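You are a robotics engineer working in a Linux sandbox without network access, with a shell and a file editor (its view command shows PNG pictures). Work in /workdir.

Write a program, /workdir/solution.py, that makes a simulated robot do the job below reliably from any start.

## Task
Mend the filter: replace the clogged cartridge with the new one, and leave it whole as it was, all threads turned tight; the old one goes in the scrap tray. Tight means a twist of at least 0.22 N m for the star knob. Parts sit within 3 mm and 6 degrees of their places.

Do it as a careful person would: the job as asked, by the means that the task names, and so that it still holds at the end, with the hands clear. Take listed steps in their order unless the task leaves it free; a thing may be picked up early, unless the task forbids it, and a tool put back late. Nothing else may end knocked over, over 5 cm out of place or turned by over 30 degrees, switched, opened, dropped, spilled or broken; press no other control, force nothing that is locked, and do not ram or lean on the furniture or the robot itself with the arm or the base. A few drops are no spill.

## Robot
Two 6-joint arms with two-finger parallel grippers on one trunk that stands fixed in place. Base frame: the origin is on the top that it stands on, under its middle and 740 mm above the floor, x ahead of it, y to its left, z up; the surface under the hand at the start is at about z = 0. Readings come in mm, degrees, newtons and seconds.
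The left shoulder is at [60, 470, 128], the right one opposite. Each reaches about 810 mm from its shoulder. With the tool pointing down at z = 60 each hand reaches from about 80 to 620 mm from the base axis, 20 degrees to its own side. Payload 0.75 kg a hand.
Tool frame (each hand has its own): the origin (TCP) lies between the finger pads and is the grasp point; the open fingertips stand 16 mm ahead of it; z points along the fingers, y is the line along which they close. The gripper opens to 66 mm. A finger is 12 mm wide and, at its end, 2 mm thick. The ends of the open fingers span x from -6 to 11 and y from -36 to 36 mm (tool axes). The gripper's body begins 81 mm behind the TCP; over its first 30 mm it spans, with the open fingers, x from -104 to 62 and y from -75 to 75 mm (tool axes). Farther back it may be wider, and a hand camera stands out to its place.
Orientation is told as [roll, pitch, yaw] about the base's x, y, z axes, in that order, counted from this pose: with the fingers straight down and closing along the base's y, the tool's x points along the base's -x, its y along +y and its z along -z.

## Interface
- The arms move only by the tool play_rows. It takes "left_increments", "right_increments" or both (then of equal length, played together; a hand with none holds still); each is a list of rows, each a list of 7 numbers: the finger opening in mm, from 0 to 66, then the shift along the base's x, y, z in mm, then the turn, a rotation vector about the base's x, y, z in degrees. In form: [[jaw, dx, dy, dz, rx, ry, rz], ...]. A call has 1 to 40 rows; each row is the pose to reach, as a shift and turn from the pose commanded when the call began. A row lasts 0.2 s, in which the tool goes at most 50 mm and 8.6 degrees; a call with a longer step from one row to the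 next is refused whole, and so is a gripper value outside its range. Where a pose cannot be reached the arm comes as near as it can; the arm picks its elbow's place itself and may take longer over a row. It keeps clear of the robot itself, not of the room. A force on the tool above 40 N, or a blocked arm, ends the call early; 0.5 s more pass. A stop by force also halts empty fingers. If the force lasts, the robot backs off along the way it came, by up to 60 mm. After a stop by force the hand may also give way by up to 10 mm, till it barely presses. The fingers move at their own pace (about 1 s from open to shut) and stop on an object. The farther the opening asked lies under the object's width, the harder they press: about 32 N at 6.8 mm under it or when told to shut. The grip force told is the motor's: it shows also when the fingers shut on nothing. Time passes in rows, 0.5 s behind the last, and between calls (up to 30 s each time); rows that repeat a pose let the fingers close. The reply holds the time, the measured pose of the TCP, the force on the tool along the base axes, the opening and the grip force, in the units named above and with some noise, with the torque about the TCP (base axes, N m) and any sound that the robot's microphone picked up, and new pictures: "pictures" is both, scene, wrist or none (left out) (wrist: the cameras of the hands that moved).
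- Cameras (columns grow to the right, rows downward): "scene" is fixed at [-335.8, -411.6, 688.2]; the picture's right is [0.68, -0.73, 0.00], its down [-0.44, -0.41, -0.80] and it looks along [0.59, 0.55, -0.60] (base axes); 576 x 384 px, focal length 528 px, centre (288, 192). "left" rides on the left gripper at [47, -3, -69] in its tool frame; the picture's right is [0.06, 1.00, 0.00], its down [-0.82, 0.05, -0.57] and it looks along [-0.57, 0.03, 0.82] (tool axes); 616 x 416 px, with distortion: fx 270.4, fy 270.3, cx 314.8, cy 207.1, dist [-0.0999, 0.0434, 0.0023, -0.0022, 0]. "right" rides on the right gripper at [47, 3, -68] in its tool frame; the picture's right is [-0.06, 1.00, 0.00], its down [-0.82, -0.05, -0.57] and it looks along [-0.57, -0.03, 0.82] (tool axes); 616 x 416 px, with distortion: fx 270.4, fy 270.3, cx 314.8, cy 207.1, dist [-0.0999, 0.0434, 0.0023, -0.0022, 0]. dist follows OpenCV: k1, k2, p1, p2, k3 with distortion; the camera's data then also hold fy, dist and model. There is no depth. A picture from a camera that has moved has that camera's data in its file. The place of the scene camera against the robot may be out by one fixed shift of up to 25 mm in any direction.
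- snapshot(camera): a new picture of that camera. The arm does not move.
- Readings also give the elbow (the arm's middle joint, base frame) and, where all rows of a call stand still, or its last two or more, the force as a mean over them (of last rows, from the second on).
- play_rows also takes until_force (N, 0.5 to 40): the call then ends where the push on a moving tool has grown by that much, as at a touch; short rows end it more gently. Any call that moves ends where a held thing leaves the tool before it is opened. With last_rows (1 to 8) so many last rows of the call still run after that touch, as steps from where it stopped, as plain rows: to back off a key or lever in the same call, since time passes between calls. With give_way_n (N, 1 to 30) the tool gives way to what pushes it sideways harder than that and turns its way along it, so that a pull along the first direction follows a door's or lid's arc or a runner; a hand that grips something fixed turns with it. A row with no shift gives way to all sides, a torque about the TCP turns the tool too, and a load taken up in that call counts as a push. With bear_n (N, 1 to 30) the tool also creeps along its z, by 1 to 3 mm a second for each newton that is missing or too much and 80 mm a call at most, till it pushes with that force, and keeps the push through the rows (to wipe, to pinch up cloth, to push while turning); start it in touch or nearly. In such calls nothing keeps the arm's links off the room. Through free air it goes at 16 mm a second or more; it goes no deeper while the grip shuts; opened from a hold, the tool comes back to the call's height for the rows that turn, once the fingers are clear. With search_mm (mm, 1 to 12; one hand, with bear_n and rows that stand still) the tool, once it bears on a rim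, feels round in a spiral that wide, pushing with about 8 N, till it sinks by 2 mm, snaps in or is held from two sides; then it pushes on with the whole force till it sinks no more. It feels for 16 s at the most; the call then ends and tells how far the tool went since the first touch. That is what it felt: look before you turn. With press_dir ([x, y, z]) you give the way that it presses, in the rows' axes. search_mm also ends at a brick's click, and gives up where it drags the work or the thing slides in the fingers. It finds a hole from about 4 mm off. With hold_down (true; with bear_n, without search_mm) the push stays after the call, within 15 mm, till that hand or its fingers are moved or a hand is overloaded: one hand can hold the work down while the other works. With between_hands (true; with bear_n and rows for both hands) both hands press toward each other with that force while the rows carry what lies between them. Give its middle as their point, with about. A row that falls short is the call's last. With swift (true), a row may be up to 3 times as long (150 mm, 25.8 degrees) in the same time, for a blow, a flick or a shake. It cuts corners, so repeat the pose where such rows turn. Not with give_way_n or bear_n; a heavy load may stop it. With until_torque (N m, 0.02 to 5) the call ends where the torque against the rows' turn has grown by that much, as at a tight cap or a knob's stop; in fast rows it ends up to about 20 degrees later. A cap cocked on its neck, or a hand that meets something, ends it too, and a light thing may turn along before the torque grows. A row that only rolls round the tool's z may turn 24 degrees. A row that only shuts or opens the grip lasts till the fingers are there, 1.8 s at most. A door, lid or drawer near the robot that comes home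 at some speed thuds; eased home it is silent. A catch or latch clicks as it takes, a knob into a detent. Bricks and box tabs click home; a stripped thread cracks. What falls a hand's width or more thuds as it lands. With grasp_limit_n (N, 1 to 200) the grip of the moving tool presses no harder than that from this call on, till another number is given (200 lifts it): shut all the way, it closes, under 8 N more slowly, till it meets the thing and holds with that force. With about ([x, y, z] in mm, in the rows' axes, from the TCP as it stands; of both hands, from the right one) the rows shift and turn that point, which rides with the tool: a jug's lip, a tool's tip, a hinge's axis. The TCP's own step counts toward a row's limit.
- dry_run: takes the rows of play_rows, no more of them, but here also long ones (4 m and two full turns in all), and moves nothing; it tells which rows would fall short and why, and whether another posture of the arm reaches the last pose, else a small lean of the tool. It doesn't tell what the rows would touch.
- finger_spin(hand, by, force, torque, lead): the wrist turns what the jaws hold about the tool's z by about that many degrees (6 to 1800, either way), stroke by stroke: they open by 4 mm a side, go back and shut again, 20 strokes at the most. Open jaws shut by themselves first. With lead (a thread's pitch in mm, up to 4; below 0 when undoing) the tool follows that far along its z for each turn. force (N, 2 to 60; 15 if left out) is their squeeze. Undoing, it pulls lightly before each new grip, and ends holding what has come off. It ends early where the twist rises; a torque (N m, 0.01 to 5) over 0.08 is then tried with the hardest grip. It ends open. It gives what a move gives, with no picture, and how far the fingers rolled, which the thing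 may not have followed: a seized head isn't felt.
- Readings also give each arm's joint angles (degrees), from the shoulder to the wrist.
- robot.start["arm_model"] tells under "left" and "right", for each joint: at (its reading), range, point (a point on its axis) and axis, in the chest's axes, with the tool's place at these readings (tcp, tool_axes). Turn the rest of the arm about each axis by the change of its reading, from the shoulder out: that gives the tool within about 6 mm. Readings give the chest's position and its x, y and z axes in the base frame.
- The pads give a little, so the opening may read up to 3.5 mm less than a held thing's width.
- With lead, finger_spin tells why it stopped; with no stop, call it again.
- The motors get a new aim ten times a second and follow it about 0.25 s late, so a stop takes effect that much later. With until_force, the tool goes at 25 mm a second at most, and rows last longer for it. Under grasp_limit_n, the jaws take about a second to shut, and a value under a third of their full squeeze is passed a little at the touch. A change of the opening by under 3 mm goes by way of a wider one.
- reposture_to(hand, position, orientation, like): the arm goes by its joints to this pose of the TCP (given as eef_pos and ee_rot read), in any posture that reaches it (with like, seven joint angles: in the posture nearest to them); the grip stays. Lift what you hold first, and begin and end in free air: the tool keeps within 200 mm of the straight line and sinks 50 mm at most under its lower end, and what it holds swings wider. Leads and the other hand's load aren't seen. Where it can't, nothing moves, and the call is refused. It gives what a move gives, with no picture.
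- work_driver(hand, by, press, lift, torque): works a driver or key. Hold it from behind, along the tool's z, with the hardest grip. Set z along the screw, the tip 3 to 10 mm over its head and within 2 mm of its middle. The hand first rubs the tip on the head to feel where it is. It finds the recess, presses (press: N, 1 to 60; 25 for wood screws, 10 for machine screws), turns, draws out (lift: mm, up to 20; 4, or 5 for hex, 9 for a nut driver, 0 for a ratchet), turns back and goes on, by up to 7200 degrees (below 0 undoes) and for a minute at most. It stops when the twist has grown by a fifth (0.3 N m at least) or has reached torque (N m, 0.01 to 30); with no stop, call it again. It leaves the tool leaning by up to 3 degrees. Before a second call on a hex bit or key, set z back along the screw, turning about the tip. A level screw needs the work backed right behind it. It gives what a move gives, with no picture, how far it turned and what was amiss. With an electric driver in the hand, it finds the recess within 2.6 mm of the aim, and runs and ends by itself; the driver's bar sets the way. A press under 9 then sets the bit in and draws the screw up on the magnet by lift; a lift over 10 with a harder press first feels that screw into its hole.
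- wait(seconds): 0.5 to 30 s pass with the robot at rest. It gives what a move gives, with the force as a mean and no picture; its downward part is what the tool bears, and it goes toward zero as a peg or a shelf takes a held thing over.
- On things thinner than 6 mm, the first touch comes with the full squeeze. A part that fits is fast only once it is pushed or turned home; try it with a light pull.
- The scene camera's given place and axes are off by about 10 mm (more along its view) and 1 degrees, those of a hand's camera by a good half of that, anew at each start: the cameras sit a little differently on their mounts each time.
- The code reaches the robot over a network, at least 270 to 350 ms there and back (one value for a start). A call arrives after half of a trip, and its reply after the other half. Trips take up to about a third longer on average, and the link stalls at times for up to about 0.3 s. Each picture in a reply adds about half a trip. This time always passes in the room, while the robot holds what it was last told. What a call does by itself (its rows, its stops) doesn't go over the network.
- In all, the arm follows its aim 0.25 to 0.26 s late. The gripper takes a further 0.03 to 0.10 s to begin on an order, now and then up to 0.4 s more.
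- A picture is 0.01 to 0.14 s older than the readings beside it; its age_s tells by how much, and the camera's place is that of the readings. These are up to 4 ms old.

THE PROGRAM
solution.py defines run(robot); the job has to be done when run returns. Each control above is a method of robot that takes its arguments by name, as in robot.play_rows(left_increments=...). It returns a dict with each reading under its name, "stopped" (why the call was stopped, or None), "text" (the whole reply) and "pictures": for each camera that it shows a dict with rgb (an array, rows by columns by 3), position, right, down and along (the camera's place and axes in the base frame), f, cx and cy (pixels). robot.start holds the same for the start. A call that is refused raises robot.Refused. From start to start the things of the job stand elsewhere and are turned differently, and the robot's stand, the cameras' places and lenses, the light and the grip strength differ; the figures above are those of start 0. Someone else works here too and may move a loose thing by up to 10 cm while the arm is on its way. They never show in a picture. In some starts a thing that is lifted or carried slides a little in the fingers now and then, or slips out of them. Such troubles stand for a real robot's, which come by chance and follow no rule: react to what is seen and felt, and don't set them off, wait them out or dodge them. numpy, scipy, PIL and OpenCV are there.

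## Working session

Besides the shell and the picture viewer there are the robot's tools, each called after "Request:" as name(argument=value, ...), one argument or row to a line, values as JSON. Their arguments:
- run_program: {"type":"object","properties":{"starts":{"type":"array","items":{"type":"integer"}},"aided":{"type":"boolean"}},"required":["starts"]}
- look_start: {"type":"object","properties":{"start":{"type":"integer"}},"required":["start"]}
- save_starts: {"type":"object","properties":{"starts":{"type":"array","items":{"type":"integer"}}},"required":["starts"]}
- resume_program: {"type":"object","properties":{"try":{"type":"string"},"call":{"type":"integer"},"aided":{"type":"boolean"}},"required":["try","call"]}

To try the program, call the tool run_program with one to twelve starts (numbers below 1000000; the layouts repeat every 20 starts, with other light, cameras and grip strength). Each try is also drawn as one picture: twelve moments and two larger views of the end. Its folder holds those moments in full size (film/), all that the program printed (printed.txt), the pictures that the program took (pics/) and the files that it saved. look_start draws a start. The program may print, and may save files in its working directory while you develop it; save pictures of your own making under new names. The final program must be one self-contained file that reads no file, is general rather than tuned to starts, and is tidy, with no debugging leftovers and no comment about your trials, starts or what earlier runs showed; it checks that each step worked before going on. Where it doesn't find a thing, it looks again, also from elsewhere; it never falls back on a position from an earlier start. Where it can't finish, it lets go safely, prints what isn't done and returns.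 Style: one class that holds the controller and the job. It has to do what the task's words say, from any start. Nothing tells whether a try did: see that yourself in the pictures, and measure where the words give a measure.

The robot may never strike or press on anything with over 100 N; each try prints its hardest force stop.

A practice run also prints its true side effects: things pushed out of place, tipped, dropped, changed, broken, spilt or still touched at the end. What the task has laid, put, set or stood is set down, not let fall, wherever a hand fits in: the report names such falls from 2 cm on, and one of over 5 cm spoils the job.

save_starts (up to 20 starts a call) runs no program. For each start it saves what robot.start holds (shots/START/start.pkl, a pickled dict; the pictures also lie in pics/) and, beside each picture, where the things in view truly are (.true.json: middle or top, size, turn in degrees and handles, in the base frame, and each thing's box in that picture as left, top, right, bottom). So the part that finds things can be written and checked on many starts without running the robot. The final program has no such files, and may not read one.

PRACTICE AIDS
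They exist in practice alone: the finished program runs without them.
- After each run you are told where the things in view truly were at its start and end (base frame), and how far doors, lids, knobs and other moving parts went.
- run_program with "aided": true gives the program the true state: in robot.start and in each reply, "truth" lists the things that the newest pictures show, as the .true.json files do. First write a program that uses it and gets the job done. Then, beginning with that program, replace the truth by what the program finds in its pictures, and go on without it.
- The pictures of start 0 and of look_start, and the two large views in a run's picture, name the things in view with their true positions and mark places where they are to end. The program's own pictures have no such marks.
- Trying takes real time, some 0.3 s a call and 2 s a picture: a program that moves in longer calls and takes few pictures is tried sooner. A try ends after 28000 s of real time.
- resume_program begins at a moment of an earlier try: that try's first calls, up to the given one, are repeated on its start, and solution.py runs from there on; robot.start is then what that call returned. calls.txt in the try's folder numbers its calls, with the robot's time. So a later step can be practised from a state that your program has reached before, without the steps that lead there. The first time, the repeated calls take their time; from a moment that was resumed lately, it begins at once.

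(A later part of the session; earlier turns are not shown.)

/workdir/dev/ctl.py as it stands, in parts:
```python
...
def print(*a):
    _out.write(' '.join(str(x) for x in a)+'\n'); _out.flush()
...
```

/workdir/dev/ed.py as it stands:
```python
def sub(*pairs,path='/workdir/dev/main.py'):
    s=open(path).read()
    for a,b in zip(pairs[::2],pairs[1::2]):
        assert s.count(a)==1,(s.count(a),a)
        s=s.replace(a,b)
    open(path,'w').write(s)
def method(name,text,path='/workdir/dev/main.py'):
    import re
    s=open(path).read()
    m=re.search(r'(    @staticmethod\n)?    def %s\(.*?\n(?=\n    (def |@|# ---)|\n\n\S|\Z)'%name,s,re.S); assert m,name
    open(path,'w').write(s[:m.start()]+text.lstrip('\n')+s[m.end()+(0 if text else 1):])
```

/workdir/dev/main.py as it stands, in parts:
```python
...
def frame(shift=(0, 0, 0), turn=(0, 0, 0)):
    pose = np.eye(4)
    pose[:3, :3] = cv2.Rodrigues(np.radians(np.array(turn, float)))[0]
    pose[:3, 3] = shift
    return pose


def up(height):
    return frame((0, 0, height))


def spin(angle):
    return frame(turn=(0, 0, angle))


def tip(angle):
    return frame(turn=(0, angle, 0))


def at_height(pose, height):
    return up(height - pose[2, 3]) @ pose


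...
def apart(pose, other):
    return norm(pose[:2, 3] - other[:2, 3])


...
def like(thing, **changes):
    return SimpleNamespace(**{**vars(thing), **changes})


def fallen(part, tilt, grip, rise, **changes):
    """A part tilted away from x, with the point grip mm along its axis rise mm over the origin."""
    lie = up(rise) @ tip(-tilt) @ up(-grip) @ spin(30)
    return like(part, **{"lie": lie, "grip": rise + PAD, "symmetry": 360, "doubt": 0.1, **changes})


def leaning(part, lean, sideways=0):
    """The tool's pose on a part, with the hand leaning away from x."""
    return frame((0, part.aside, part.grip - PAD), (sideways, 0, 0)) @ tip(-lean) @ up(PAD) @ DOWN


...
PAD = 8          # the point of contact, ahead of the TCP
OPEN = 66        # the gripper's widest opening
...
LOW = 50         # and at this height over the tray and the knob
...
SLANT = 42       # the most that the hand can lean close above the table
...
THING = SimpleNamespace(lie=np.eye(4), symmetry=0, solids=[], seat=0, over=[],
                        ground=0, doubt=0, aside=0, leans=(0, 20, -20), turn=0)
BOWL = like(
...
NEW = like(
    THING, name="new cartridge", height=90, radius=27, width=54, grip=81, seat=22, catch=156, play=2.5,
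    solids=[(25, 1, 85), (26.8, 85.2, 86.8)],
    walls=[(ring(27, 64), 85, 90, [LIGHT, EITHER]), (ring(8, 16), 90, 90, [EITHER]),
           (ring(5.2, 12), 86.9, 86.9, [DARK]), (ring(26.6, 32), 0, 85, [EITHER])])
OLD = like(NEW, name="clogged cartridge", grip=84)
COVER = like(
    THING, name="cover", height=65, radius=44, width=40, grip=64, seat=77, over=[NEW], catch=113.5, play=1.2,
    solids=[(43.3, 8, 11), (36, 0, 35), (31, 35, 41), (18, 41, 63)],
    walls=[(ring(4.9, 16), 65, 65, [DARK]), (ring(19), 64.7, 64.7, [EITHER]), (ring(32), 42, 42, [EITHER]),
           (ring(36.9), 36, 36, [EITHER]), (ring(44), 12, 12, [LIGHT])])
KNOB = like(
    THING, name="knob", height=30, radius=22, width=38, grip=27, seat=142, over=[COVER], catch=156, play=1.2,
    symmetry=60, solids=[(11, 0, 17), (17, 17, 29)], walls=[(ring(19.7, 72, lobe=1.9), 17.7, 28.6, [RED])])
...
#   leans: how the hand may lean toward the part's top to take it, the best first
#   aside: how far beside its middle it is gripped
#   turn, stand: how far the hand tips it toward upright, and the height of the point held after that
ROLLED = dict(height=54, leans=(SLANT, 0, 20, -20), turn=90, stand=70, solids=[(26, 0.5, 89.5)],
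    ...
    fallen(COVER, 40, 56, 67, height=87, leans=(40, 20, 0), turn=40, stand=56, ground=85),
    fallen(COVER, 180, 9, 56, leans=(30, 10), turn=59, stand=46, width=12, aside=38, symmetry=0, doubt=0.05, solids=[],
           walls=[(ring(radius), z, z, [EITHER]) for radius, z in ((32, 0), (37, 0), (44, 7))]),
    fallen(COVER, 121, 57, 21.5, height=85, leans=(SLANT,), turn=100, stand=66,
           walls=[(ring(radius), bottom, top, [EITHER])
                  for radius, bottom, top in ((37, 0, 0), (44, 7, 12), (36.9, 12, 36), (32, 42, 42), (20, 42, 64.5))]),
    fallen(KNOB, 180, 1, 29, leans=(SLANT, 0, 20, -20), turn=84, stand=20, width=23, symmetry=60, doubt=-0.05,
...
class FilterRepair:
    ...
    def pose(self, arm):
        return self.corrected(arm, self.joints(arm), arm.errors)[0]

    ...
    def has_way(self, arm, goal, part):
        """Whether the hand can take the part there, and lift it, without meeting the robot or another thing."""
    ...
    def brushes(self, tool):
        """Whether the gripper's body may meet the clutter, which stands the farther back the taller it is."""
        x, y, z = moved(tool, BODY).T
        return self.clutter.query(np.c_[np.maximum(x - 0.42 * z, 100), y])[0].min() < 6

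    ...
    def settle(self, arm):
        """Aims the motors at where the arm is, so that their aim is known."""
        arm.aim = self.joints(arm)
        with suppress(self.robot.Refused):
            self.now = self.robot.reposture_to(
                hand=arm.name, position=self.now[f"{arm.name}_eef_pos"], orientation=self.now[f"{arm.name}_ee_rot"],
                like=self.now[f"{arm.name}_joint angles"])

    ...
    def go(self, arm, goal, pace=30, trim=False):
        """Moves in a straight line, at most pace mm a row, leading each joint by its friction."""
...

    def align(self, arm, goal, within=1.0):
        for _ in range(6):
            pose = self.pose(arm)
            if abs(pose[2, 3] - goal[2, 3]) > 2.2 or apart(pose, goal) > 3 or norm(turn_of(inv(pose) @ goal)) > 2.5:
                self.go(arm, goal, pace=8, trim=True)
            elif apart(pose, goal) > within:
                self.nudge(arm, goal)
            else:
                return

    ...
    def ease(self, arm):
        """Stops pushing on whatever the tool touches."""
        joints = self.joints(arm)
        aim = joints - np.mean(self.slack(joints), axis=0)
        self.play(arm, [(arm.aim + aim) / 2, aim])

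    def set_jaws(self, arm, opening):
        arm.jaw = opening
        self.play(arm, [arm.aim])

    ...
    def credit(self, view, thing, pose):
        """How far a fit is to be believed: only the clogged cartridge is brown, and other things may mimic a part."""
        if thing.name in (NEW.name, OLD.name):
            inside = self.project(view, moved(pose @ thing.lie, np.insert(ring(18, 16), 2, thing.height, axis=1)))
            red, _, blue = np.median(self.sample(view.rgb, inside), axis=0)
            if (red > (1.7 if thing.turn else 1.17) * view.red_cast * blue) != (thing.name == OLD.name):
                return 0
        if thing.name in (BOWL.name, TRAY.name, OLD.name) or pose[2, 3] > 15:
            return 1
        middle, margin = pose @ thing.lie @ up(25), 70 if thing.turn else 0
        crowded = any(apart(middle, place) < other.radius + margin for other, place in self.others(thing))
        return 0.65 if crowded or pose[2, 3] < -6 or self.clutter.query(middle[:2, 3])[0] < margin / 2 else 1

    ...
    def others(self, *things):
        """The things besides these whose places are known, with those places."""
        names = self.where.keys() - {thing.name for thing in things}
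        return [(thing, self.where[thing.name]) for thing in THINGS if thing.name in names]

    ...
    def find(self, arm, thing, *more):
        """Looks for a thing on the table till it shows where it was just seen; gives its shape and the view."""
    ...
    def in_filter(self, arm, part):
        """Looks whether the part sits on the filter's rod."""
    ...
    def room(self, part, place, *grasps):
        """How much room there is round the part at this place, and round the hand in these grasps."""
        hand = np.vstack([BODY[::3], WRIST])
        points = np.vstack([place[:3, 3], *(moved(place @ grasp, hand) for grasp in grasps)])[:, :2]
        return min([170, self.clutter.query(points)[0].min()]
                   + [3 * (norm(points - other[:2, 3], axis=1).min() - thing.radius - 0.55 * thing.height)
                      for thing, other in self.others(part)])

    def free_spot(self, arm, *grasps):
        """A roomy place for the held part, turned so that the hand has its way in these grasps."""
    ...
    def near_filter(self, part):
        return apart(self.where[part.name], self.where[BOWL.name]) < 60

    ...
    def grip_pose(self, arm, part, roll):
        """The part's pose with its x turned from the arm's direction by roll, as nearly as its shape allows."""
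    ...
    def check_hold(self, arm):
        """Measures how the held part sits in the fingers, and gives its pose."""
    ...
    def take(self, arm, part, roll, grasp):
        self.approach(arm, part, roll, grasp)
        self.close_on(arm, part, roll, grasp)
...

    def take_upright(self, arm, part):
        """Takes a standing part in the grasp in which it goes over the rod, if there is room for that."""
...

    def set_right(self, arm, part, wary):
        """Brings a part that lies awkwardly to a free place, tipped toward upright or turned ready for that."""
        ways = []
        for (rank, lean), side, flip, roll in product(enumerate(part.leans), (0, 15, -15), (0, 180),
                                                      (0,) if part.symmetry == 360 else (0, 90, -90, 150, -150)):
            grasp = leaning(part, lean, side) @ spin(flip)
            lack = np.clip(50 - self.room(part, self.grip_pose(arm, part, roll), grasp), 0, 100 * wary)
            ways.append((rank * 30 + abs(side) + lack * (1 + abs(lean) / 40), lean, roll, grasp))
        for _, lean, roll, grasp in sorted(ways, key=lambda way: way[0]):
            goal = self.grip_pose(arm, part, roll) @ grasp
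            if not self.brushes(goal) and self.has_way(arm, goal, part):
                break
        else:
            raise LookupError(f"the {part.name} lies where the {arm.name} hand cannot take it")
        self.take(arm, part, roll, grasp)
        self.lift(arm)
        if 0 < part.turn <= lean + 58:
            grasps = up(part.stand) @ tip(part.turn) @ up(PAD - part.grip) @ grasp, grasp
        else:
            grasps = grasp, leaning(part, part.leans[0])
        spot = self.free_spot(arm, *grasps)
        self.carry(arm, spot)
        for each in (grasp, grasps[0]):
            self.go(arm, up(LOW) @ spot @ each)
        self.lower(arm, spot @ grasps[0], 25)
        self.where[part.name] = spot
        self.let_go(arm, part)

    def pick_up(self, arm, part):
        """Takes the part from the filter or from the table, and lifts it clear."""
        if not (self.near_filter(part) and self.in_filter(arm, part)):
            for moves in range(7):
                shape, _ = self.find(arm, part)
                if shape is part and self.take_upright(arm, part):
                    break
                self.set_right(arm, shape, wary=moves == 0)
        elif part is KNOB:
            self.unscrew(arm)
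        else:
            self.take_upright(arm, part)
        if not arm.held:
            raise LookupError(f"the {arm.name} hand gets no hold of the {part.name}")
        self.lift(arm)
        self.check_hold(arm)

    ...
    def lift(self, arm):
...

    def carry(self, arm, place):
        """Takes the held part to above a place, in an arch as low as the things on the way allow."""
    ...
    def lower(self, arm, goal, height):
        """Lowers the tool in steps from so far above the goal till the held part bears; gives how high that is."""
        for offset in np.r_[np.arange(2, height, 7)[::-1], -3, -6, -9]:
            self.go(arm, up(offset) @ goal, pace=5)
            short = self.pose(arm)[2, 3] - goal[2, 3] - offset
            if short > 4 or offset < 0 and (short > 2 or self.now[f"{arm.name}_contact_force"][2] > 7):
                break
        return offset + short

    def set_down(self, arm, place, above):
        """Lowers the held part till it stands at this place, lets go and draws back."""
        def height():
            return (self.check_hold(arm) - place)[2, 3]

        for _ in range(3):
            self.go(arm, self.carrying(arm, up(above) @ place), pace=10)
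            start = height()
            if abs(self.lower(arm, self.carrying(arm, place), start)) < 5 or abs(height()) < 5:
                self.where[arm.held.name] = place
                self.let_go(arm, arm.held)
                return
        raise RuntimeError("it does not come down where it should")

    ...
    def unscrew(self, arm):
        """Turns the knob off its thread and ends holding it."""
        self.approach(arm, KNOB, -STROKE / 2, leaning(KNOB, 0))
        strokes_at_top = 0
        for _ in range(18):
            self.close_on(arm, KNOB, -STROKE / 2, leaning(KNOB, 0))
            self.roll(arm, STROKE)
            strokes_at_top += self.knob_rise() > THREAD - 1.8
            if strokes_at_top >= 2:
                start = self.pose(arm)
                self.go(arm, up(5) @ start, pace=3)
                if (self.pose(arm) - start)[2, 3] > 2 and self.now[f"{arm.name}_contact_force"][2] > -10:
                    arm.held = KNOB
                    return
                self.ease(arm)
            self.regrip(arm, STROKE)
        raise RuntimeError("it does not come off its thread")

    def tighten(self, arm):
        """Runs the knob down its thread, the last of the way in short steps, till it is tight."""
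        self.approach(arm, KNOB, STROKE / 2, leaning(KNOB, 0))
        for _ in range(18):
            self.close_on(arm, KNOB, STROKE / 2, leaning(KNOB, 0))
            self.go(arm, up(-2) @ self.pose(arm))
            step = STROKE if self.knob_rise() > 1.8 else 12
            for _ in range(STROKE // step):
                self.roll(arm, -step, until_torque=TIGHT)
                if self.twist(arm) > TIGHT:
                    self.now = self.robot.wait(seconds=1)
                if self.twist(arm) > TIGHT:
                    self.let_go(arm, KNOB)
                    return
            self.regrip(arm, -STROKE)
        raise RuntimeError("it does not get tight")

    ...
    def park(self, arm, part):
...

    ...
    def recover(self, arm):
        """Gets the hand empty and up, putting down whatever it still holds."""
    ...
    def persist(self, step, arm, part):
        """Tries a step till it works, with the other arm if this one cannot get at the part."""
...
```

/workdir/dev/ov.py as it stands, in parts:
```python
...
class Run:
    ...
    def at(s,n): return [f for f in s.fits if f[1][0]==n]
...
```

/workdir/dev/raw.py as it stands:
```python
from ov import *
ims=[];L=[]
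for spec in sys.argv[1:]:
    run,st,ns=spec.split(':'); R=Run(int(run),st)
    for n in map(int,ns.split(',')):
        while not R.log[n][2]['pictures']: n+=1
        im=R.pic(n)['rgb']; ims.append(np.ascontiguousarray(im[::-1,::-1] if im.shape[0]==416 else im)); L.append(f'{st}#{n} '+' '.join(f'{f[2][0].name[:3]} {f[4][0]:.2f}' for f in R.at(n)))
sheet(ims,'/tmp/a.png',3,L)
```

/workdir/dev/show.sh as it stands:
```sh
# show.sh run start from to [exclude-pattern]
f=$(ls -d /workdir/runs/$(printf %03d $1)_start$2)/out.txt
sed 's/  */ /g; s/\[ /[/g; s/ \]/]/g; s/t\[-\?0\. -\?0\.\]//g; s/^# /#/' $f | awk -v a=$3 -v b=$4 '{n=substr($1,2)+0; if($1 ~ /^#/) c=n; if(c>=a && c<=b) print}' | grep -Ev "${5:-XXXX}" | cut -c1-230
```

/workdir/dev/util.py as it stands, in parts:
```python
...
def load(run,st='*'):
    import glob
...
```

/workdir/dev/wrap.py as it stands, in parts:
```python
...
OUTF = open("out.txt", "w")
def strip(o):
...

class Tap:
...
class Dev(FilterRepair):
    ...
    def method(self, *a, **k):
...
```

```bash
cd /workdir/dev; python raw.py 29:84:156 29:87:140 29:82:217 29:85:155,157 29:76:118; python - <<'E'
from ov import *
for st,n,nm in((84,156,'cover'),(82,217,'new'),(85,157,'cover'),(76,118,'knob')):
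    R=Run(29,st); print([t for t in R.log[n][2]['truth'] if nm in t['name']])
R=Run(29,82); print([(f[0],f[4][0]) for f in R.at(217)])
E
sh show.sh 29 82 217 250 | head -40
```

```text
[{'name': 'filter cover', 'centre': [218.0, 178.0, 40.0], 'size': [88.0, 88.0, 65.0], 'yaw': 97.0, 'tilt': 14, 'foot_top_z': [-6.0, 86.0]}]
[{'name': 'new cartridge', 'centre': [103.0, -150.0, 70.0], 'size': [54.0, 54.0, 90.0], 'yaw': -143.0, 'tilt': 0, 'foot_top_z': [25.0, 115.0]}]
[{'name': 'filter cover', 'centre': [169.0, -194.0, 33.0], 'size': [88.0, 88.0, 65.0], 'yaw': -148.0, 'tilt': 120, 'foot_top_z': [-30.0, 96.0]}]
[{'name': 'star knob', 'centre': [183.0, -190.0, 19.0], 'size': [38.0, 44.0, 30.0], 'yaw': -101.0, 'tilt': 90, 'foot_top_z': [-9.0, 48.0]}]
[('fit', -0.016476922849767598), ('best_fit', 0.15540486286724303)]
#217 462s check_hold RAISED RuntimeError it sits badly in the fingers
#217 462s pick_up RAISED RuntimeError it sits badly in the fingers
#217 462s install RAISED RuntimeError it sits badly in the fingers
#217 462s recover(right)
#218 465s ease(right) -> [109.1 -147.9 131.4]b-99 F[-0.8 -1.5 -1.2] Tz -0.03 w 51.2
#219 467s go(right,[109.1 -147.9 131.4]b-99) -> [109.1 -147.8 131.4]b-99 F[0.5 -0.2 -0.3] Tz 0.00 w 51.2
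#219 467s free_spot(right) -> [338.9 -410.7 0.]b12
#220 469s go(right,[173.8 -221.6 129.5]t[0.1 0.1]b-115) -> [173.5 -220.4 130.]b-115 F[1.2 4.5 -0.3] Tz 0.00 w 51.2
#221 471s go(right,[179.6 -228.3 164.5]t[0.1 0.1]b-116) -> [178.9 -227.7 164.5]t[0.2 0.2]b-116 F[-0.6 -0.1 -3.7] Tz 0.03 w 51.2
#222 475s go(right,[309.1 -376.3 164.5]t[0.1 -0.]b-160) -> [311.1 -376.8 165.8]t[-0.3 -0.]b-160 F[-0.9 0. -1.9] Tz -0.01 w 51.2
#223 476s go(right,[315. -383. 129.5]t[0.1 -0.]b-161) -> [314.7 -382.8 130.1]t[0.1 -0.2]b-161 F[0.7 1.4 2.] Tz -0.02 w 51.2
#224 478s go(right,[338.6 -409.9 129.5]t[0.1 -0.]b-168) -> [341.2 -412.4 130.]t[-0. 0.2]b-168 F[-2.9 -0.2 -1.2] Tz 0.01 w 51.2
#224 478s lower(right,[338.6 -409.9 79.5]t[0.1 -0.]b-168,50)
#225 480s go(right,[338.6 -409.9 123.5]t[0.1 -0.]b-168) -> [339.2 -410.5 123.1]t[-0.1 -0.1]b-168 F[-0.2 -0.3 2.6] Tz 0.05 w 51.2
#226 482s go(right,[338.6 -409.9 116.5]t[0.1 -0.]b-168) -> [338.4 -410.4 116.5]t[-0.2 -0.1]b-168 F[1. -0.1 1.6] Tz -0.01 w 51.2
#227 483s go(right,[338.6 -409.9 109.5]t[0.1 -0.]b-168) -> [339. -409.7 109.4]t[-0.1 -0.1]b-168 F[-0.1 0.4 1.7] Tz 0.03 w 51.2
#228 485s go(right,[338.6 -409.9 102.5]t[0.1 -0.]b-168) -> [339.7 -410.3 103.5]t[-0.2 0.1]b-168 F[0. 0.2 7.] Tz -0.03 w 51.2
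#229 487s go(right,[338.6 -409.9 95.5]t[0.1 -0.]b-168) -> [342.2 -409.2 103.2]t[-1.3 -0.3]b-168 F[-3.2 -1.1 19.6] Tz 0.03 w 51.2
#229 487s let_go(right,new cartridge)
#230 488s ease(right) -> [342.2 -409.3 103.4]t[-1.3 -0.4]b-168 F[-3.1 -1.6 -1.] Tz 0.01 w 51.2
#231 490s set_jaws(right,66) -> [342.3 -409.2 103.5]t[-1.3 -0.4]b-168 F[0.1 -0.4 0.3] Tz 0.00 w 66.0
#232 492s go(right,[342.3 -409.2 143.5]t[-1.3 -0.4]b-168) -> [342.5 -409.5 143.1]t[-1.3 -0.4]b-168 F[0.7 1.2 -3.3] Tz -0.03 w 66.0
#233 493s set_jaws(right,66) -> [342.7 -409.5 143.5]t[-1.4 -0.4]b-168 F[0.2 -0.3 -2.8] Tz 0.03 w 66.0
#234 494s set_jaws(right,66) -> [343. -409.4 143.9]t[-1.4 -0.4]b-168 F[0.2 0. -2.3] Tz -0.04 w 66.0
#235 496s go(right,[343. -409.4 183.9]t[-1.4 -0.4]b-168) -> [342.9 -409.1 184.]t[-1.3 -0.3]b-168 F[-0.2 0.8 -3.1] Tz -0.03 w 66.0
#236 498s go(right,[343. -409.4 205.]t[-1.4 -0.4]b-168) -> [342.9 -408.6 206.2]t[-1.5 -0.6]b-168 F[-0.6 -0.9 -2.9] Tz -0.01 w 66.0
#238 501s go(left,[280.1 470. 290.]b180) -> [279.7 470.1 289.]t[0.2 0.1]b180 F[1.7 0.5 3.3] Tz -0.02 w 66.0
#238 501s install(right,new cartridge)
#238 501s in_filter(right,new cartridge)
#238 501s find(right,filter,filter)
#239 506s go(right,[238.3 -74.2 205.]b-114) -> [239.9 -74.3 204.5]t[-0.1 0.1]b-114 F[-2.8 -5.7 -2.5] Tz -0.01 w 66.0
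#240 506s search(filter,[246.5 -55.9 0.]b-1,120) -> (0.42,[246.5 -55.9 0.2]t[0.1 0.1]b-1) TRUE [240. -50. 78.]
#240 506s search(filter,[246.5 -55.9 0.]b-1,120) -> (0.64,[246.5 -55.9 0.2]t[0.1 0.1]b-1) TRUE [240. -50. 78.]
#240 506s search(filter,[246.5 -55.9 0.]b-1,120) -> (0.46,[246.5 -55.9 0.1]b-1) TRUE [240. -50. 78.]
#240 506s search(new cartridge,[246.6 -55.9 22.2]t[0.1 0.1]b-1,10) -> (0.14,[245.7 -57.7 25.1]t[0.1 0.2]b-0) TRUE [336. -403. 45.]
#240 506s locate_rod(()) -> 0.64 [246.7 -55.7 0.2]b-1 TRUE [240. -50. 78.]
#240 506s pick_up(right,new cartridge)
#240 506s find(right,new cartridge)
#241 513s go(right,[294.9 -420.1 205.]b-168) -> [293.4 -420.4 205.1]t[0.3 -0.2]b-168 F[2.7 1.1 -0.1] Tz -0.02 w 66.0
#242 513s search(new cartridge,[338.9 -410.7 0.]b12,120) -> (0.73,[337.4 -411.2 -3.]t[-0.6 0.1]b11) TRUE [336. -403. 45.]
```

View /tmp/a.png

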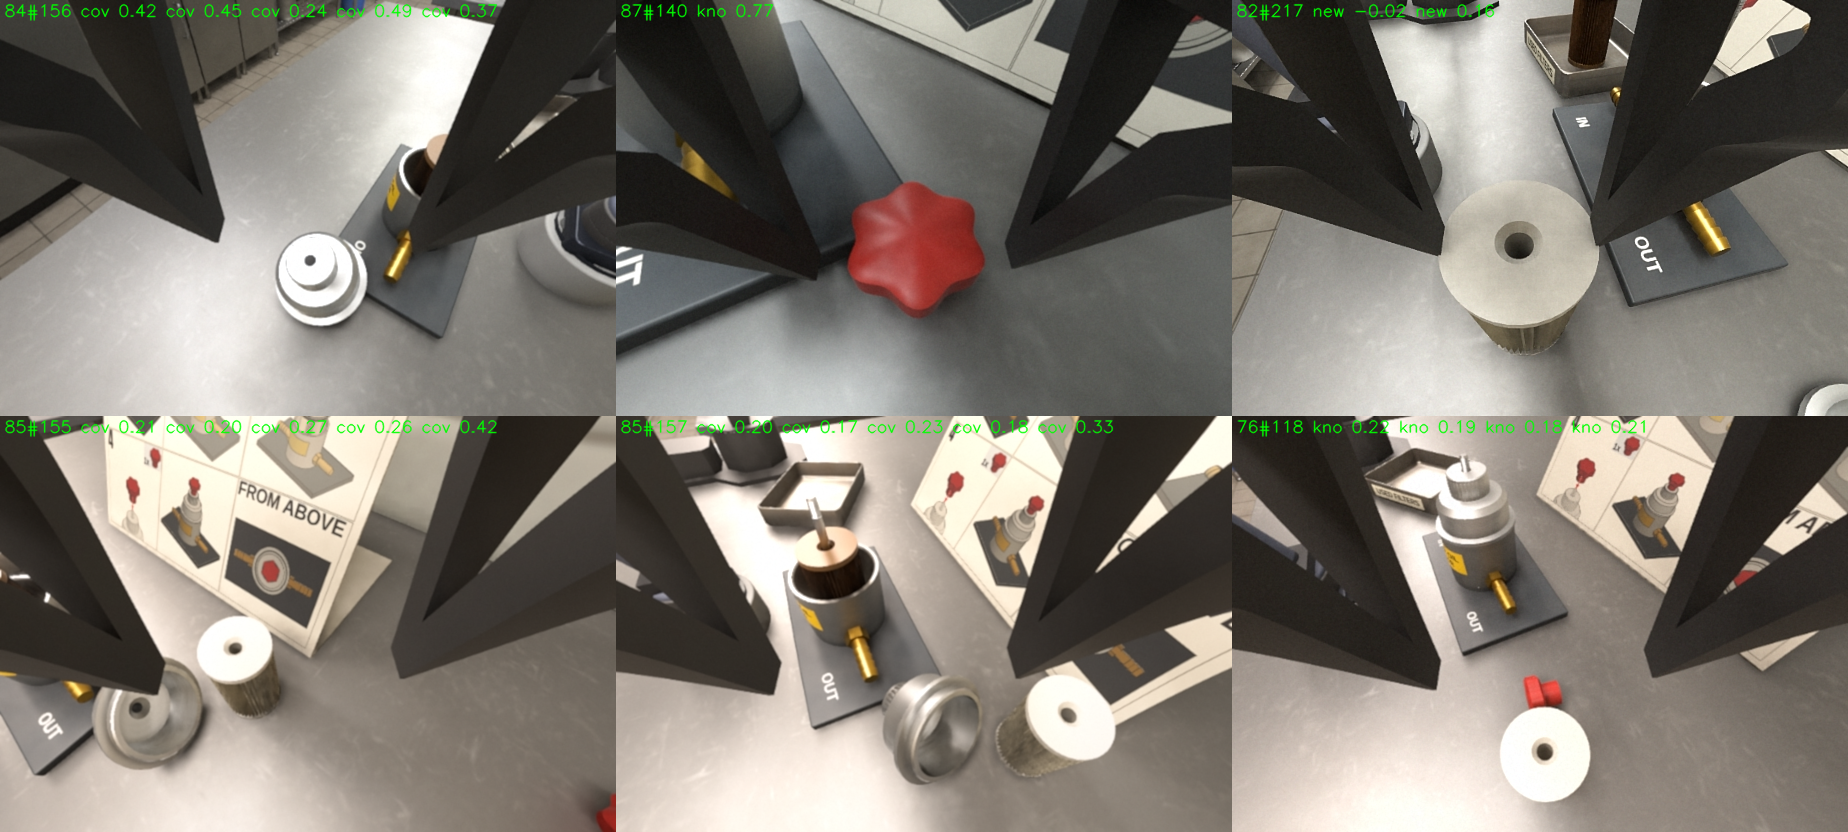

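```bash
cd /workdir/dev; cp main.py main_v7.py; python - <<'E'
from ed import *
sub('''        middle, margin = pose @ thing.lie @ up(25), 70 if thing.turn else 0
        crowded = any(apart(middle, place) < other.radius + margin for other, place in self.others(thing))
''','''        middle, margin = pose @ thing.lie @ up(25), 70 if thing.turn > 45 else 0
        crowded = thing.name != KNOB.name and any(
            apart(middle, place) < other.radius + margin for other, place in self.others(thing))
''',
'''            pose = self.pose(arm)
            if abs(pose[2, 3] - goal[2, 3]) > 2.2''','''            pose = self.pose(arm)
            if self.support(arm) > 12:
                goal = at_height(goal, max(goal[2, 3], pose[2, 3] + 2.5))
            if abs(pose[2, 3] - goal[2, 3]) > 2.2''',
'''self.now[f"{arm.name}_contact_force"][2] > 7''','''self.support(arm) > 7''',
'''self.now[f"{arm.name}_contact_force"][2] > -10''','''self.support(arm) > -10''',
'''    def align(self, arm, goal, within=1.0):
''','''    def support(self, arm):
        """The upward force on the tool."""
        return self.now[f"{arm.name}_contact_force"][2]

    def align(self, arm, goal, within=1.0):
        """Trims the tool onto the goal, but does not press on whatever it comes to stand on."""
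''',
'''frame((0, part.aside, part.grip - PAD), (sideways, 0, 0))''','''frame((*part.aside, part.grip - PAD), (sideways, 0, 0))''',
'''ground=0, doubt=0, aside=0, leans=(0, 20, -20), turn=0)''','''ground=0, doubt=0, aside=(0, 0), leans=(0, 20, -20), turn=0, handles=[])''',
'''    fallen(COVER, 180, 9, 56, leans=(30, 10), turn=59, stand=46, width=12, aside=38, symmetry=0, doubt=0.05, solids=[],
           walls=''','''    fallen(COVER, 180, 5, 60, leans=(30, 10), turn=59, stand=48, width=12, aside=(0, 38), symmetry=0, solids=[],
           walls=''',
'''leans=(SLANT,), turn=100, stand=66,
''','''leans=(SLANT,), turn=100, stand=66,
           handles=[dict(leans=(-SLANT, -25), width=12, aside=(46, side), grip=49 + PAD) for side in (38, -38)],
''',
'''#   aside: how far beside its middle it is gripped
''','''#   aside: where it is gripped, if not over its origin; handles: other grips by which to move it
''')
method('let_go','''
    def let_go(self, arm):
        self.ease(arm)
        arm.held = None
        self.set_jaws(arm, OPEN)
        self.go(arm, up(40) @ self.pose(arm), pace=12)
''')
method('set_right','''
    def way_to_take(self, arm, part, wary):
        """The best handle, lean, roll and grasp for a part that lies awkwardly; if wary, room counts most."""
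        ways, rolls = [], (0,) if part.symmetry == 360 else (0, 90, -90, 150, -150)
        for handle in (part, *(like(part, **changes) for changes in part.handles)):
            for (rank, lean), side, flip, roll in product(enumerate(handle.leans), (0, 15, -15), (0, 180), rolls):
                grasp = leaning(handle, lean, side) @ spin(flip)
                lack = np.clip(50 - self.room(part, self.grip_pose(arm, part, roll), grasp), 0, 100 * wary)
                cost = 100 * (handle is not part) + 30 * rank + abs(side) + lack * (1 + abs(lean) / 40)
                ways.append((cost, handle, lean, roll, grasp))
        for _, handle, lean, roll, grasp in sorted(ways, key=lambda way: way[0]):
            goal = self.grip_pose(arm, part, roll) @ grasp
            if not self.brushes(goal) and self.has_way(arm, goal, part):
                return handle, lean, roll, grasp
        return None

    def set_right(self, arm, part, handle, lean, roll, grasp):
        """Brings a part that lies awkwardly to a free place, tipped toward upright or turned ready for that."""
        self.take(arm, handle, roll, grasp)
        self.lift(arm)
        if 0 < part.turn <= lean + 58:
            grasps = up(part.stand) @ tip(part.turn) @ up(PAD - part.grip) @ grasp, grasp
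        else:
            grasps = grasp, leaning(part, part.leans[0])
        spot = self.free_spot(arm, *grasps)
        self.carry(arm, spot)
        for each in (grasp, grasps[0]):
            self.go(arm, up(LOW) @ spot @ each)
        self.lower(arm, spot @ grasps[0], 25)
        self.where[part.name] = spot
        self.let_go(arm)

    def take_from_table(self, arm, part):
        """Takes the part upright, after setting it right or moving the new cartridge out of the way if need be."""
        wary = True
        for _ in range(7):
            shape, _ = self.find(arm, part)
            if shape is part and self.take_upright(arm, part):
                return
            way = self.way_to_take(arm, shape, wary)
            if way:
                self.set_right(arm, shape, *way)
                wary = False
            elif 0 < apart(self.where[NEW.name], self.where[part.name]) < 130 and not self.near_filter(NEW):
                self.park(arm, NEW)
            else:
                return
''')
method('pick_up','''
    def pick_up(self, arm, part):
        """Takes the part from the filter or from the table, and lifts it clear."""
        if not (self.near_filter(part) and self.in_filter(arm, part)):
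            self.take_from_table(arm, part)
        elif part is KNOB:
            self.unscrew(arm)
        else:
            self.take_upright(arm, part)
        if not arm.held:
            raise LookupError(f"the {arm.name} hand cannot get at the {part.name}")
        self.lift(arm)
        self.check_hold(arm)
''')
sub('self.let_go(arm, arm.held)','self.let_go(arm)','self.let_go(arm, KNOB)','self.let_go(arm)','self.let_go(arm, part)','self.let_go(arm)')
E
cat > resume.py <<'E'


def run(robot):
    import glob
    D = pickle.load(open(f"/workdir/runs/{TRY}/dev.pkl", "rb"))
    tap = Tap(robot)
    tap.start = {**D["log"][0][2], **robot.start}
    tap.log[0] = ("start", {}, strip({**tap.start, "pictures": {}}))
    j = Dev(tap)
    S = [s for s in D["states"] if s[0] <= CALL]
    vars(j).update(S[-1][1])
    fitter, helper = sorted(j.arms, key=lambda arm: apart(arm.base, D["states"][0][1]["where"][NEW.name]))
    steps = ((j.park, fitter, KNOB), (j.park, fitter, COVER), (j.scrap, helper, OLD), (j.install, fitter, NEW), (j.install, fitter, COVER), (j.install, fitter, KNOB))
    step, arm, part = steps[len(S) - 1]
    try:
        for a in j.arms:
            j.settle(a)
        j.where[part.name] = j.pose(arm)
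        j.recover(arm)
        j.persist(step, arm, part)
        print("STEP DONE")
    except Exception:
        traceback.print_exc(file=OUTF)
        print(traceback.format_exc()[-300:])
    finally:
        OUTF.flush()
        pickle.dump(dict(log=tap.log, fits=Dev.fits, states=Dev.states), open("dev.pkl", "wb"))
E
cat > rs.sh <<'E'
# rs.sh try call
(cat /workdir/dev/main.py /workdir/dev/wrap.py; echo; echo "TRY, CALL = '$1', $2"; cat /workdir/dev/resume.py) > /workdir/solution.py && cd /tmp && python -c "
import sys; sys.path.insert(0,'/workdir'); sys.dont_write_bytecode=True; import solution"
E
for t in 026_start18 026_start19 026_start17 026_start11 026_start10 027_start19 029_start85 029_start76 029_start84 027_start24; do echo $t $(grep "set_jaws RAISED" ../runs/$t/out.txt | cut -c1-6 | tr -d '# ' ); done; sed -n 213,218p ../runs/026_start18/calls.txt | cut -c1-150; sh rs.sh 026_start18 215
```

```text
026_start18 117 215
026_start19 154
026_start17 116 246 433
026_start11 150
026_start10 113
027_start19 118 272 440
029_start85 149
029_start76 109
029_start84 149
027_start24 127
213 496.7 s play_rows
214 499.2 s play_rows
215 500.5 s play_rows
216 501.8 s play_rows
217 502.8 s play_rows
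218 505.3 s play_rows
```

Request:
resume_program(
  try="026_start18",
  call=215,
  aided=true,
)

```text
start 18: the program ran to its end; ended at 735 s after 90 calls; force stops 0; side effects: none; picture: runs/030_start18/film.png
truly, at the start (base frame, mm): new cartridge middle [159.0, -213.0, 45.0], turned 78.0 degrees; filter cover middle [190.0, 0.0, 110.0], turned -90.0 degrees; star knob middle [190.0, 0.0, 157.0], turned -90.0 degrees; filter scrap top [198.0, 252.0, 4.0], turned -102.0 degrees; oil filter leaflet middle [472.0, -32.0, 133.0], turned -107.0 degrees; oil filter bowl middle [190.0, 0.0, 78.0], turned -90.0 degrees; scrap tray middle [198.0, 252.0, 18.0], turned -102.0 degrees
truly, at the end (base frame, mm): new cartridge middle [141.0, -189.0, 45.0], turned 71.0 degrees; filter cover middle [335.0, -402.0, 33.0], turned 84.0 degrees; star knob middle [336.0, -534.0, 15.0], turned -102.0 degrees; clogged cartridge middle [190.0, 0.0, 67.0], turned -90.0 degrees; filter scrap top [198.0, 252.0, 4.0], turned -102.0 degrees; scrap tray middle [198.0, 252.0, 18.0], turned -102.0 degrees; oil filter leaflet middle [472.0, -32.0, 133.0], turned -107.0 degrees; oil filter bowl middle [190.0, 0.0, 78.0], turned -90.0 degrees
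STEP DONE
```

```bash
cd /workdir/dev; sh show.sh 30 18 0 90 "nudge|align|ease|let_go|approach|take\(|has_way.*False" | grep -v "go(" | cut -c1-170 | head -60; sh rs.sh 029_start85 149
```

```text
#2 503s recover(right)
#4 505s set_jaws(right,66) -> [304.5 -314.2 108.6]t[-0.1 0.5]b-148 F[-2. -0.6 -0.9] Tz 0.00 w 66.0
#7 511s persist(fn,right,cover)
#7 511s park(right,cover)
#7 511s pick_up(right,cover)
#7 511s find(right,cover)
#9 513s search(cover,[304.5 -314.1 0.]t[-0.1 0.5]b-148,120) -> (0.15,[186.1 -235.7 1.4]t[0.1 0.]b1) TRUE [182. -254. 33.]
#9 513s search(cover,[304.5 -314.1 0.]t[-0.1 0.5]b-148,120) -> (0.39,[183.5 -239. 1.3]t[0.1 -0.]b160) TRUE [182. -254. 33.]
#9 513s search(cover,[304.5 -314.1 85.]t[-0.1 0.5]b-148,120) -> (0.27,[198.6 -296.4 87.4]b127) TRUE [182. -254. 33.]
#9 513s search(cover,[304.5 -314.1 0.]t[-0.1 0.5]b-148,120) -> (0.43,[181.5 -248.7 2.8]t[-0.2 0.1]b-1) TRUE [182. -254. 33.]
#9 513s search(cover,[304.5 -314.1 0.]t[-0.1 0.5]b-148,120) -> (0.39,[197.4 -211.1 1.7]t[-0.1 -0.2]b-113) TRUE [182. -254. 33.]
#11 526s search(cover,[181.5 -248.7 0.]t[-0.2 0.1]b-1,120) -> (0.28,[182.6 -237.5 0.8]t[0.1 0.]b3) TRUE [182. -254. 33.]
#11 526s search(cover,[181.5 -248.7 0.]t[-0.2 0.1]b-1,120) -> (0.42,[177. -241.8 5.5]t[-0.2 0.]b-14) TRUE [182. -254. 33.]
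#11 526s search(cover,[181.5 -248.7 85.]t[-0.2 0.1]b-1,120) -> (0.30,[155.9 -285.8 83.7]t[0. 0.1]b80) TRUE [182. -254. 33.]
#11 526s search(cover,[181.5 -248.7 0.]t[-0.2 0.1]b-1,120) -> (0.46,[179.6 -249.1 0.9]t[-0. 0.1]b0) TRUE [182. -254. 33.]
#11 526s search(cover,[181.5 -248.7 0.]t[-0.2 0.1]b-1,120) -> (0.44,[206.6 -216.5 -1.9]b-133) TRUE [182. -254. 33.]
#12 526s has_way(right,[145.5 -232.3 68.7]t[-4.7 -8.8]b-118,cover) -> True
#12 526s set_right(right,cover,cover,10,0,[-1.4 38. 67.9]t[-9.9 -0.]b180)
#15 542s search(cover,[179.6 -249.1 0.9]t[-0. 0.1]b0,10) -> (0.43,[180.2 -249.1 -0.]b-0) TRUE [182. -254. 33.]
#17 545s search(cover,[180.2 -249.1 -0.]b-0,10) -> (0.41,[180.5 -249. -0.3]t[-0. -0.1]b-0) TRUE [182. -254. 33.]
#18 548s set_jaws(right,0) -> [147. -233.2 67.3]t[-5. -8.7]b-118 F[-0.5 0.2 1.7] Tz 0.03 w 10.0
#20 552s search(new cartridge,[155.8 -208.6 0.]t[-0.3 0.1]b-3,125) -> (0.67,[136.6 -183.7 -0.]t[0. -0.1]b-5) TRUE [141. -189. 45.]
#20 552s free_spot(right,[6. 38. 53.2]t[43.2 -0.]b180,[-1.4 38. 67.9]t[-9.9 -0.]b180) -> [314. -340.6 0.]b152
#25 572s lower(right,[290.9 -371.3 53.2]t[-38.2 20.3]b-28,25)
#32 585s set_jaws(right,66) -> [293.1 -370.1 52.1]t[-38.5 20.2]b-29 F[-0.5 -2.7 1.5] Tz 0.05 w 65.8
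#33 588s find(right,cover)
#35 597s search(cover,[314. -340.6 0.]b152,120) -> (0.13,[323.5 -329.5 0.7]t[0.1 0.1]b0) TRUE [334. -351. 33.]
#35 597s search(cover,[314. -340.6 0.]b152,120) -> (0.18,[313.8 -329.1 -2.4]t[0.3 0.]b9) TRUE [334. -351. 33.]
#35 597s search(cover,[314. -340.6 85.]b152,120) -> (0.19,[199.1 -223.1 85.7]t[-0. -0.2]b-95) TRUE [334. -351. 33.]
#35 597s search(cover,[314. -340.6 0.]b152,120) -> (0.26,[311.9 -340.1 -0.3]t[-0.1 -0.]b-2) TRUE [334. -351. 33.]
#35 597s search(cover,[314. -340.6 0.]b152,120) -> (0.47,[354.3 -352.6 -1.7]t[-0.4 0.2]b155) TRUE [334. -351. 33.]
#37 608s search(cover,[354.3 -352.6 0.]t[-0.4 0.2]b155,120) -> (0.18,[314.2 -327.9 -2.6]b-3) TRUE [334. -351. 33.]
#37 608s search(cover,[354.3 -352.6 0.]t[-0.4 0.2]b155,120) -> (0.20,[313.5 -332.5 0.6]b-22) TRUE [334. -351. 33.]
#37 608s search(cover,[354.3 -352.6 85.]t[-0.4 0.2]b155,120) -> (0.18,[474.1 -364.6 84.]t[-0.1 0.]b175) TRUE [334. -351. 33.]
#37 608s search(cover,[354.3 -352.6 0.]t[-0.4 0.2]b155,120) -> (0.25,[317.8 -346.8 0.]b-0) TRUE [334. -351. 33.]
#37 608s search(cover,[354.3 -352.6 0.]t[-0.4 0.2]b155,120) -> (0.51,[354.4 -353. -1.4]t[-0.5 0.2]b155) TRUE [334. -351. 33.]
#38 608s has_way(right,[359.2 -355.3 26.1]t[34.6 -16.5]b-25,cover) -> True
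#38 608s set_right(right,cover,cover,42,0,[-5.4 0. 27.4]t[-38.3 -0.]b180)
#41 628s search(cover,[354.4 -353. -1.4]t[-0.5 0.2]b155,10) -> (0.38,[349.5 -356. -1.3]b150) TRUE [334. -351. 33.]
#45 638s search(cover,[349.5 -356. -1.3]b150,10) -> (0.35,[350.9 -355.4 0.6]t[-0.1 0.]b153) TRUE [333. -353. 33.]
#47 642s set_jaws(right,0) -> [356.5 -358.3 27.4]t[34.3 -17.1]b-27 F[-1.1 -0.4 2.8] Tz 0.05 w 38.2
#49 645s search(new cartridge,[136.6 -183.7 0.]t[0. -0.1]b-5,125) -> (0.65,[137.3 -183.7 -0.4]t[-0.2 -0.1]b-6) TRUE [141. -189. 45.]
#49 645s free_spot(right,[6.8 0. 70.2]t[48.6 -0.]b180,[-5.4 0. 27.4]t[-38.3 -0.]b180) -> [345.1 -470. 0.]b90
#53 668s lower(right,[345.1 -463.2 70.2]t[0. 48.6]b-90,25)
#60 681s set_jaws(right,66) -> [346.7 -461.2 71.2]t[-0.5 48.7]b-89 F[-1.7 -1.4 0.4] Tz -0.01 w 66.0
#61 683s find(right,cover)
#64 693s search(cover,[345.1 -470. 0.]b90,120) -> (0.73,[351.6 -456.1 2.7]t[-0.1 -0.3]b4) TRUE [350. -463. 33.]
#64 693s search(cover,[345.1 -470. 0.]b90,120) -> (0.26,[340.1 -456. -0.1]t[-0.2 -0.1]b-0) TRUE [350. -463. 33.]
#66 696s search(cover,[351.6 -456.1 0.]t[-0.1 -0.3]b4,120) -> (0.74,[351.2 -456.1 2.9]t[0.1 -0.3]b1) TRUE [350. -463. 33.]
#66 696s search(cover,[351.6 -456.1 0.]t[-0.1 -0.3]b4,120) -> (0.30,[335.4 -456.4 -0.4]t[-0.1 0.1]b3) TRUE [350. -463. 33.]
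#67 696s has_way(right,[351.2 -456.1 66.9]b-177,cover) -> True
#70 702s search(cover,[351.2 -456.1 2.9]t[0.1 -0.3]b1,10) -> (0.76,[352.2 -456.6 3.3]t[-0.3 -0.2]b1) TRUE [350. -463. 33.]
#72 705s search(cover,[352.2 -456.6 3.3]t[-0.3 -0.2]b1,10) -> (0.73,[352.1 -456.9 3.5]t[-0.2 -0.2]b-3) TRUE [350. -463. 33.]
#76 712s set_jaws(right,0) -> [353.1 -456. 67.5]t[0. -0.2]b-178 F[-0.3 -0.3 0.1] Tz 0.04 w 39.1
#78 715s check_hold(right) -> [352.5 -455.6 47.7]t[0.3 -0.5]b3 TRUE [351. -462. 78.] sc 0.66 hold [0.5 0.1 64.6]t[-0.2 0.1]b180 F[-0.4 1.1 -4.8]
#79 715s search(new cartridge,[137.3 -183.7 0.]t[-0.2 -0.1]b-6,125) -> (0.66,[137.4 -184. -0.3]t[-0.2 0.]b-6) TRUE [141. -189. 45.]
#79 715s free_spot(right) -> [335.4 -396.2 0.]b15
#80 718s set_down(right,[335.4 -396.2 0.]b15)
#82 720s check_hold(right) -> [334.9 -396. 24.]t[0.2 0.]b15 TRUE [334. -402. 54.] sc 0.64 hold [0.5 0.1 64.5]t[-0.2 0.2]b180 F[0.1 -0.2 0.8]
#82 720s lower(right,[336.1 -396. 64.5]t[0.1 0.2]b-165,23.95)
```

Request:
resume_program(
  try="029_start85",
  call=149,
  aided=true,
)

```text
start 85: the program ran to its end; ended at 1848 s after 221 calls; force stops 0; side effects: none; picture: runs/031_start85/film.png
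truly, at the start (base frame, mm): new cartridge middle [234.0, -226.0, 45.0], turned -57.0 degrees; filter cover middle [140.0, -50.0, 110.0], turned -90.0 degrees; star knob middle [140.0, -50.0, 157.0], turned -90.0 degrees; filter scrap top [156.0, 243.0, 4.0], turned -119.0 degrees; oil filter leaflet middle [401.0, -55.0, 133.0], turned -89.0 degrees; oil filter bowl middle [140.0, -50.0, 78.0], turned -90.0 degrees; scrap tray middle [156.0, 243.0, 18.0], turned -119.0 degrees
truly, at the end (base frame, mm): new cartridge middle [194.0, -339.0, 45.0], turned -57.0 degrees; clogged cartridge middle [140.0, -50.0, 67.0], turned -90.0 degrees; filter scrap top [156.0, 243.0, 4.0], turned -119.0 degrees; oil filter bowl middle [140.0, -50.0, 78.0], turned -90.0 degrees; oil filter leaflet middle [401.0, -55.0, 133.0], turned -89.0 degrees; scrap tray middle [156.0, 243.0, 18.0], turned -119.0 degrees
cover: it is not between the fingers
cover: it is not between the fingers
cover: it is not between the fingers
cover: it is not between the fingers
 _ = self.find(arm, part)
               ~~~~~~~~~^^^^^^^^^^^
  File "solution.py", line 1283, in method
    r = getattr(FilterRepair, name)(self, *a, **k)
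  File "solution.py", line 750, in find
    raise LookupError(f"the {thing.name} is not to be found")
LookupError: the cover is not to be found
```

```bash
cd /workdir/dev; sh show.sh 31 85 0 110 "nudge|ease|let_go|approach|take\(|has_way.*False|,120\) -> \(0.[012]" | grep -v "go(" | cut -c1-170 | head -50
```

```text
#2 346s recover(right)
#4 348s set_jaws(right,66) -> [256.1 -281.9 241.4]t[0.3 0.3]b-142 F[1.8 0.8 0.] Tz -0.02 w 65.9
#6 351s persist(fn,right,cover)
#6 351s park(right,cover)
#6 351s pick_up(right,cover)
#6 351s find(right,cover)
#8 353s search(cover,[255.9 -281.7 0.]t[0.2 0.3]b-142,120) -> (0.32,[172.8 -217.7 4.1]t[0. -0.2]b53) TRUE [169. -194. 33.]
#8 353s search(cover,[255.9 -281.7 0.]t[0.2 0.3]b-142,120) -> (0.41,[155.5 -170.8 -2.9]b-64) TRUE [169. -194. 33.]
#10 366s search(cover,[155.5 -170.8 0.]b-64,120) -> (0.32,[155.6 -170.9 -2.9]t[0.3 -0.7]b-64) TRUE [169. -194. 33.]
#11 366s has_way(right,[211.4 -198.6 53.3]t[10.6 -21.8]b116,cover) -> True
#11 366s set_right(right,cover,cover,-25,0,[49.4 38. 56.3]t[24.2 -0.]b180)
#14 387s search(cover,[155.6 -170.9 -2.9]t[0.3 -0.7]b-64,10) -> (0.36,[154.6 -171.5 -2.8]t[0.1 -0.2]b-64) TRUE [169. -194. 33.]
#15 389s align(right,[210.1 -199.7 115.]t[10.4 -21.8]b116) -> [209.8 -199.8 113.]t[11.2 -21.5]b116 F[0. -0.3 1.] Tz -0.06 w 65.9
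#17 393s search(cover,[154.6 -171.5 -2.8]t[0.1 -0.2]b-64,10) -> (0.24,[155.2 -170.6 -4.2]t[0.1 -0.2]b-65) TRUE [169. -194. 33.]
#17 393s align(right,[210.3 -199.7 52.]t[10.1 -22.]b115) -> [210. -199.2 53.3]t[10.6 -21.7]b116 F[0.3 0.3 1.9] Tz 0.15 w 65.9
#18 396s set_jaws(right,0) -> [210.2 -199.3 52.6]t[10.3 -21.8]b116 F[0.8 0.8 2.6] Tz -0.03 w 36.1
#18 396s take RAISED RuntimeError it is not between the fingers
#18 396s set_right RAISED RuntimeError it is not between the fingers
#18 396s pick_up RAISED RuntimeError it is not between the fingers
#18 396s park RAISED RuntimeError it is not between the fingers
#18 396s recover(right)
#20 399s set_jaws(right,66) -> [210.2 -199.3 52.6]t[10.3 -21.8]b116 F[0.4 -0.3 -0.6] Tz 0.00 w 65.9
#23 406s park(right,cover)
#23 406s pick_up(right,cover)
#23 406s find(right,cover)
#25 415s search(cover,[155.2 -170.6 0.]t[0.1 -0.2]b-65,120) -> (0.33,[156.8 -170.2 -3.7]t[0.2 -0.4]b-65) TRUE [169. -194. 33.]
#26 415s has_way(right,[211.9 -199.2 52.6]t[10.1 -22.]b115,cover) -> True
#26 415s set_right(right,cover,cover,-25,0,[49.4 38. 56.3]t[24.2 -0.]b180)
#29 437s search(cover,[156.8 -170.2 -3.7]t[0.2 -0.4]b-65,10) -> (0.34,[155.1 -171.4 -3.4]t[0.1 -0.2]b-65) TRUE [169. -194. 33.]
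#30 439s align(right,[210.6 -199.7 112.5]t[10.4 -21.9]b115) -> [209.3 -200.3 111.9]t[10.9 -21.6]b114 F[0.7 1.2 0.1] Tz -0.06 w 65.9
#32 443s search(cover,[155.1 -171.4 -3.4]t[0.1 -0.2]b-65,10) -> (0.24,[155.6 -170.7 -4.7]t[0.1 -0.2]b-66) TRUE [169. -194. 33.]
#33 445s align(right,[210.6 -200. 51.5]t[10. -22.1]b114) -> [210.2 -200.3 51.8]t[10.4 -21.6]b115 F[0. -0.1 1.2] Tz -0.10 w 65.9
#34 447s set_jaws(right,0) -> [208.4 -201.3 51.5]t[10.9 -21.4]b116 F[-0.4 0.9 2.1] Tz 0.07 w 36.5
#34 447s take RAISED RuntimeError it is not between the fingers
#34 447s set_right RAISED RuntimeError it is not between the fingers
#34 447s pick_up RAISED RuntimeError it is not between the fingers
#34 447s park RAISED RuntimeError it is not between the fingers
#34 447s recover(right)
#36 450s set_jaws(right,66) -> [208.4 -201.2 51.6]t[10.9 -21.4]b116 F[-0.6 0.4 -0.3] Tz 0.04 w 65.5
#39 457s park(right,cover)
#39 457s pick_up(right,cover)
#39 457s find(right,cover)
#41 466s search(cover,[155.6 -170.7 0.]t[0.1 -0.2]b-66,120) -> (0.33,[156.3 -170.2 -3.4]t[0.3 -0.6]b-65) TRUE [169. -194. 33.]
#42 466s has_way(right,[211.7 -198.7 52.9]t[10.3 -21.9]b115,cover) -> True
#42 466s set_right(right,cover,cover,-25,0,[49.4 38. 56.3]t[24.2 -0.]b180)
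#45 487s search(cover,[156.3 -170.2 -3.4]t[0.3 -0.6]b-65,10) -> (0.35,[154.5 -171.1 -3.3]t[0.2 -0.4]b-64) TRUE [169. -194. 33.]
#45 487s align(right,[210.2 -199.1 113.7]t[10.5 -21.8]b116) -> [211. -197.8 113.7]t[10.2 -21.9]b115 F[0.3 -0.1 2.6] Tz 0.04 w 65.5
#47 492s search(cover,[154.5 -171.1 -3.3]t[0.2 -0.4]b-64,10) -> (0.22,[155.3 -170.7 -4.]t[0.1 -0.3]b-65) TRUE [169. -194. 33.]
#47 492s align(right,[210.4 -199.8 52.3]t[10.1 -22.]b115) -> [210.9 -199.3 53.9]t[10.3 -22.]b115 F[2.1 0.5 2.4] Tz 0.10 w 65.5
#48 495s set_jaws(right,0) -> [210.6 -199.4 53.5]t[10.3 -21.8]b116 F[-1.8 -1.5 5.] Tz -0.10 w 35.8
```

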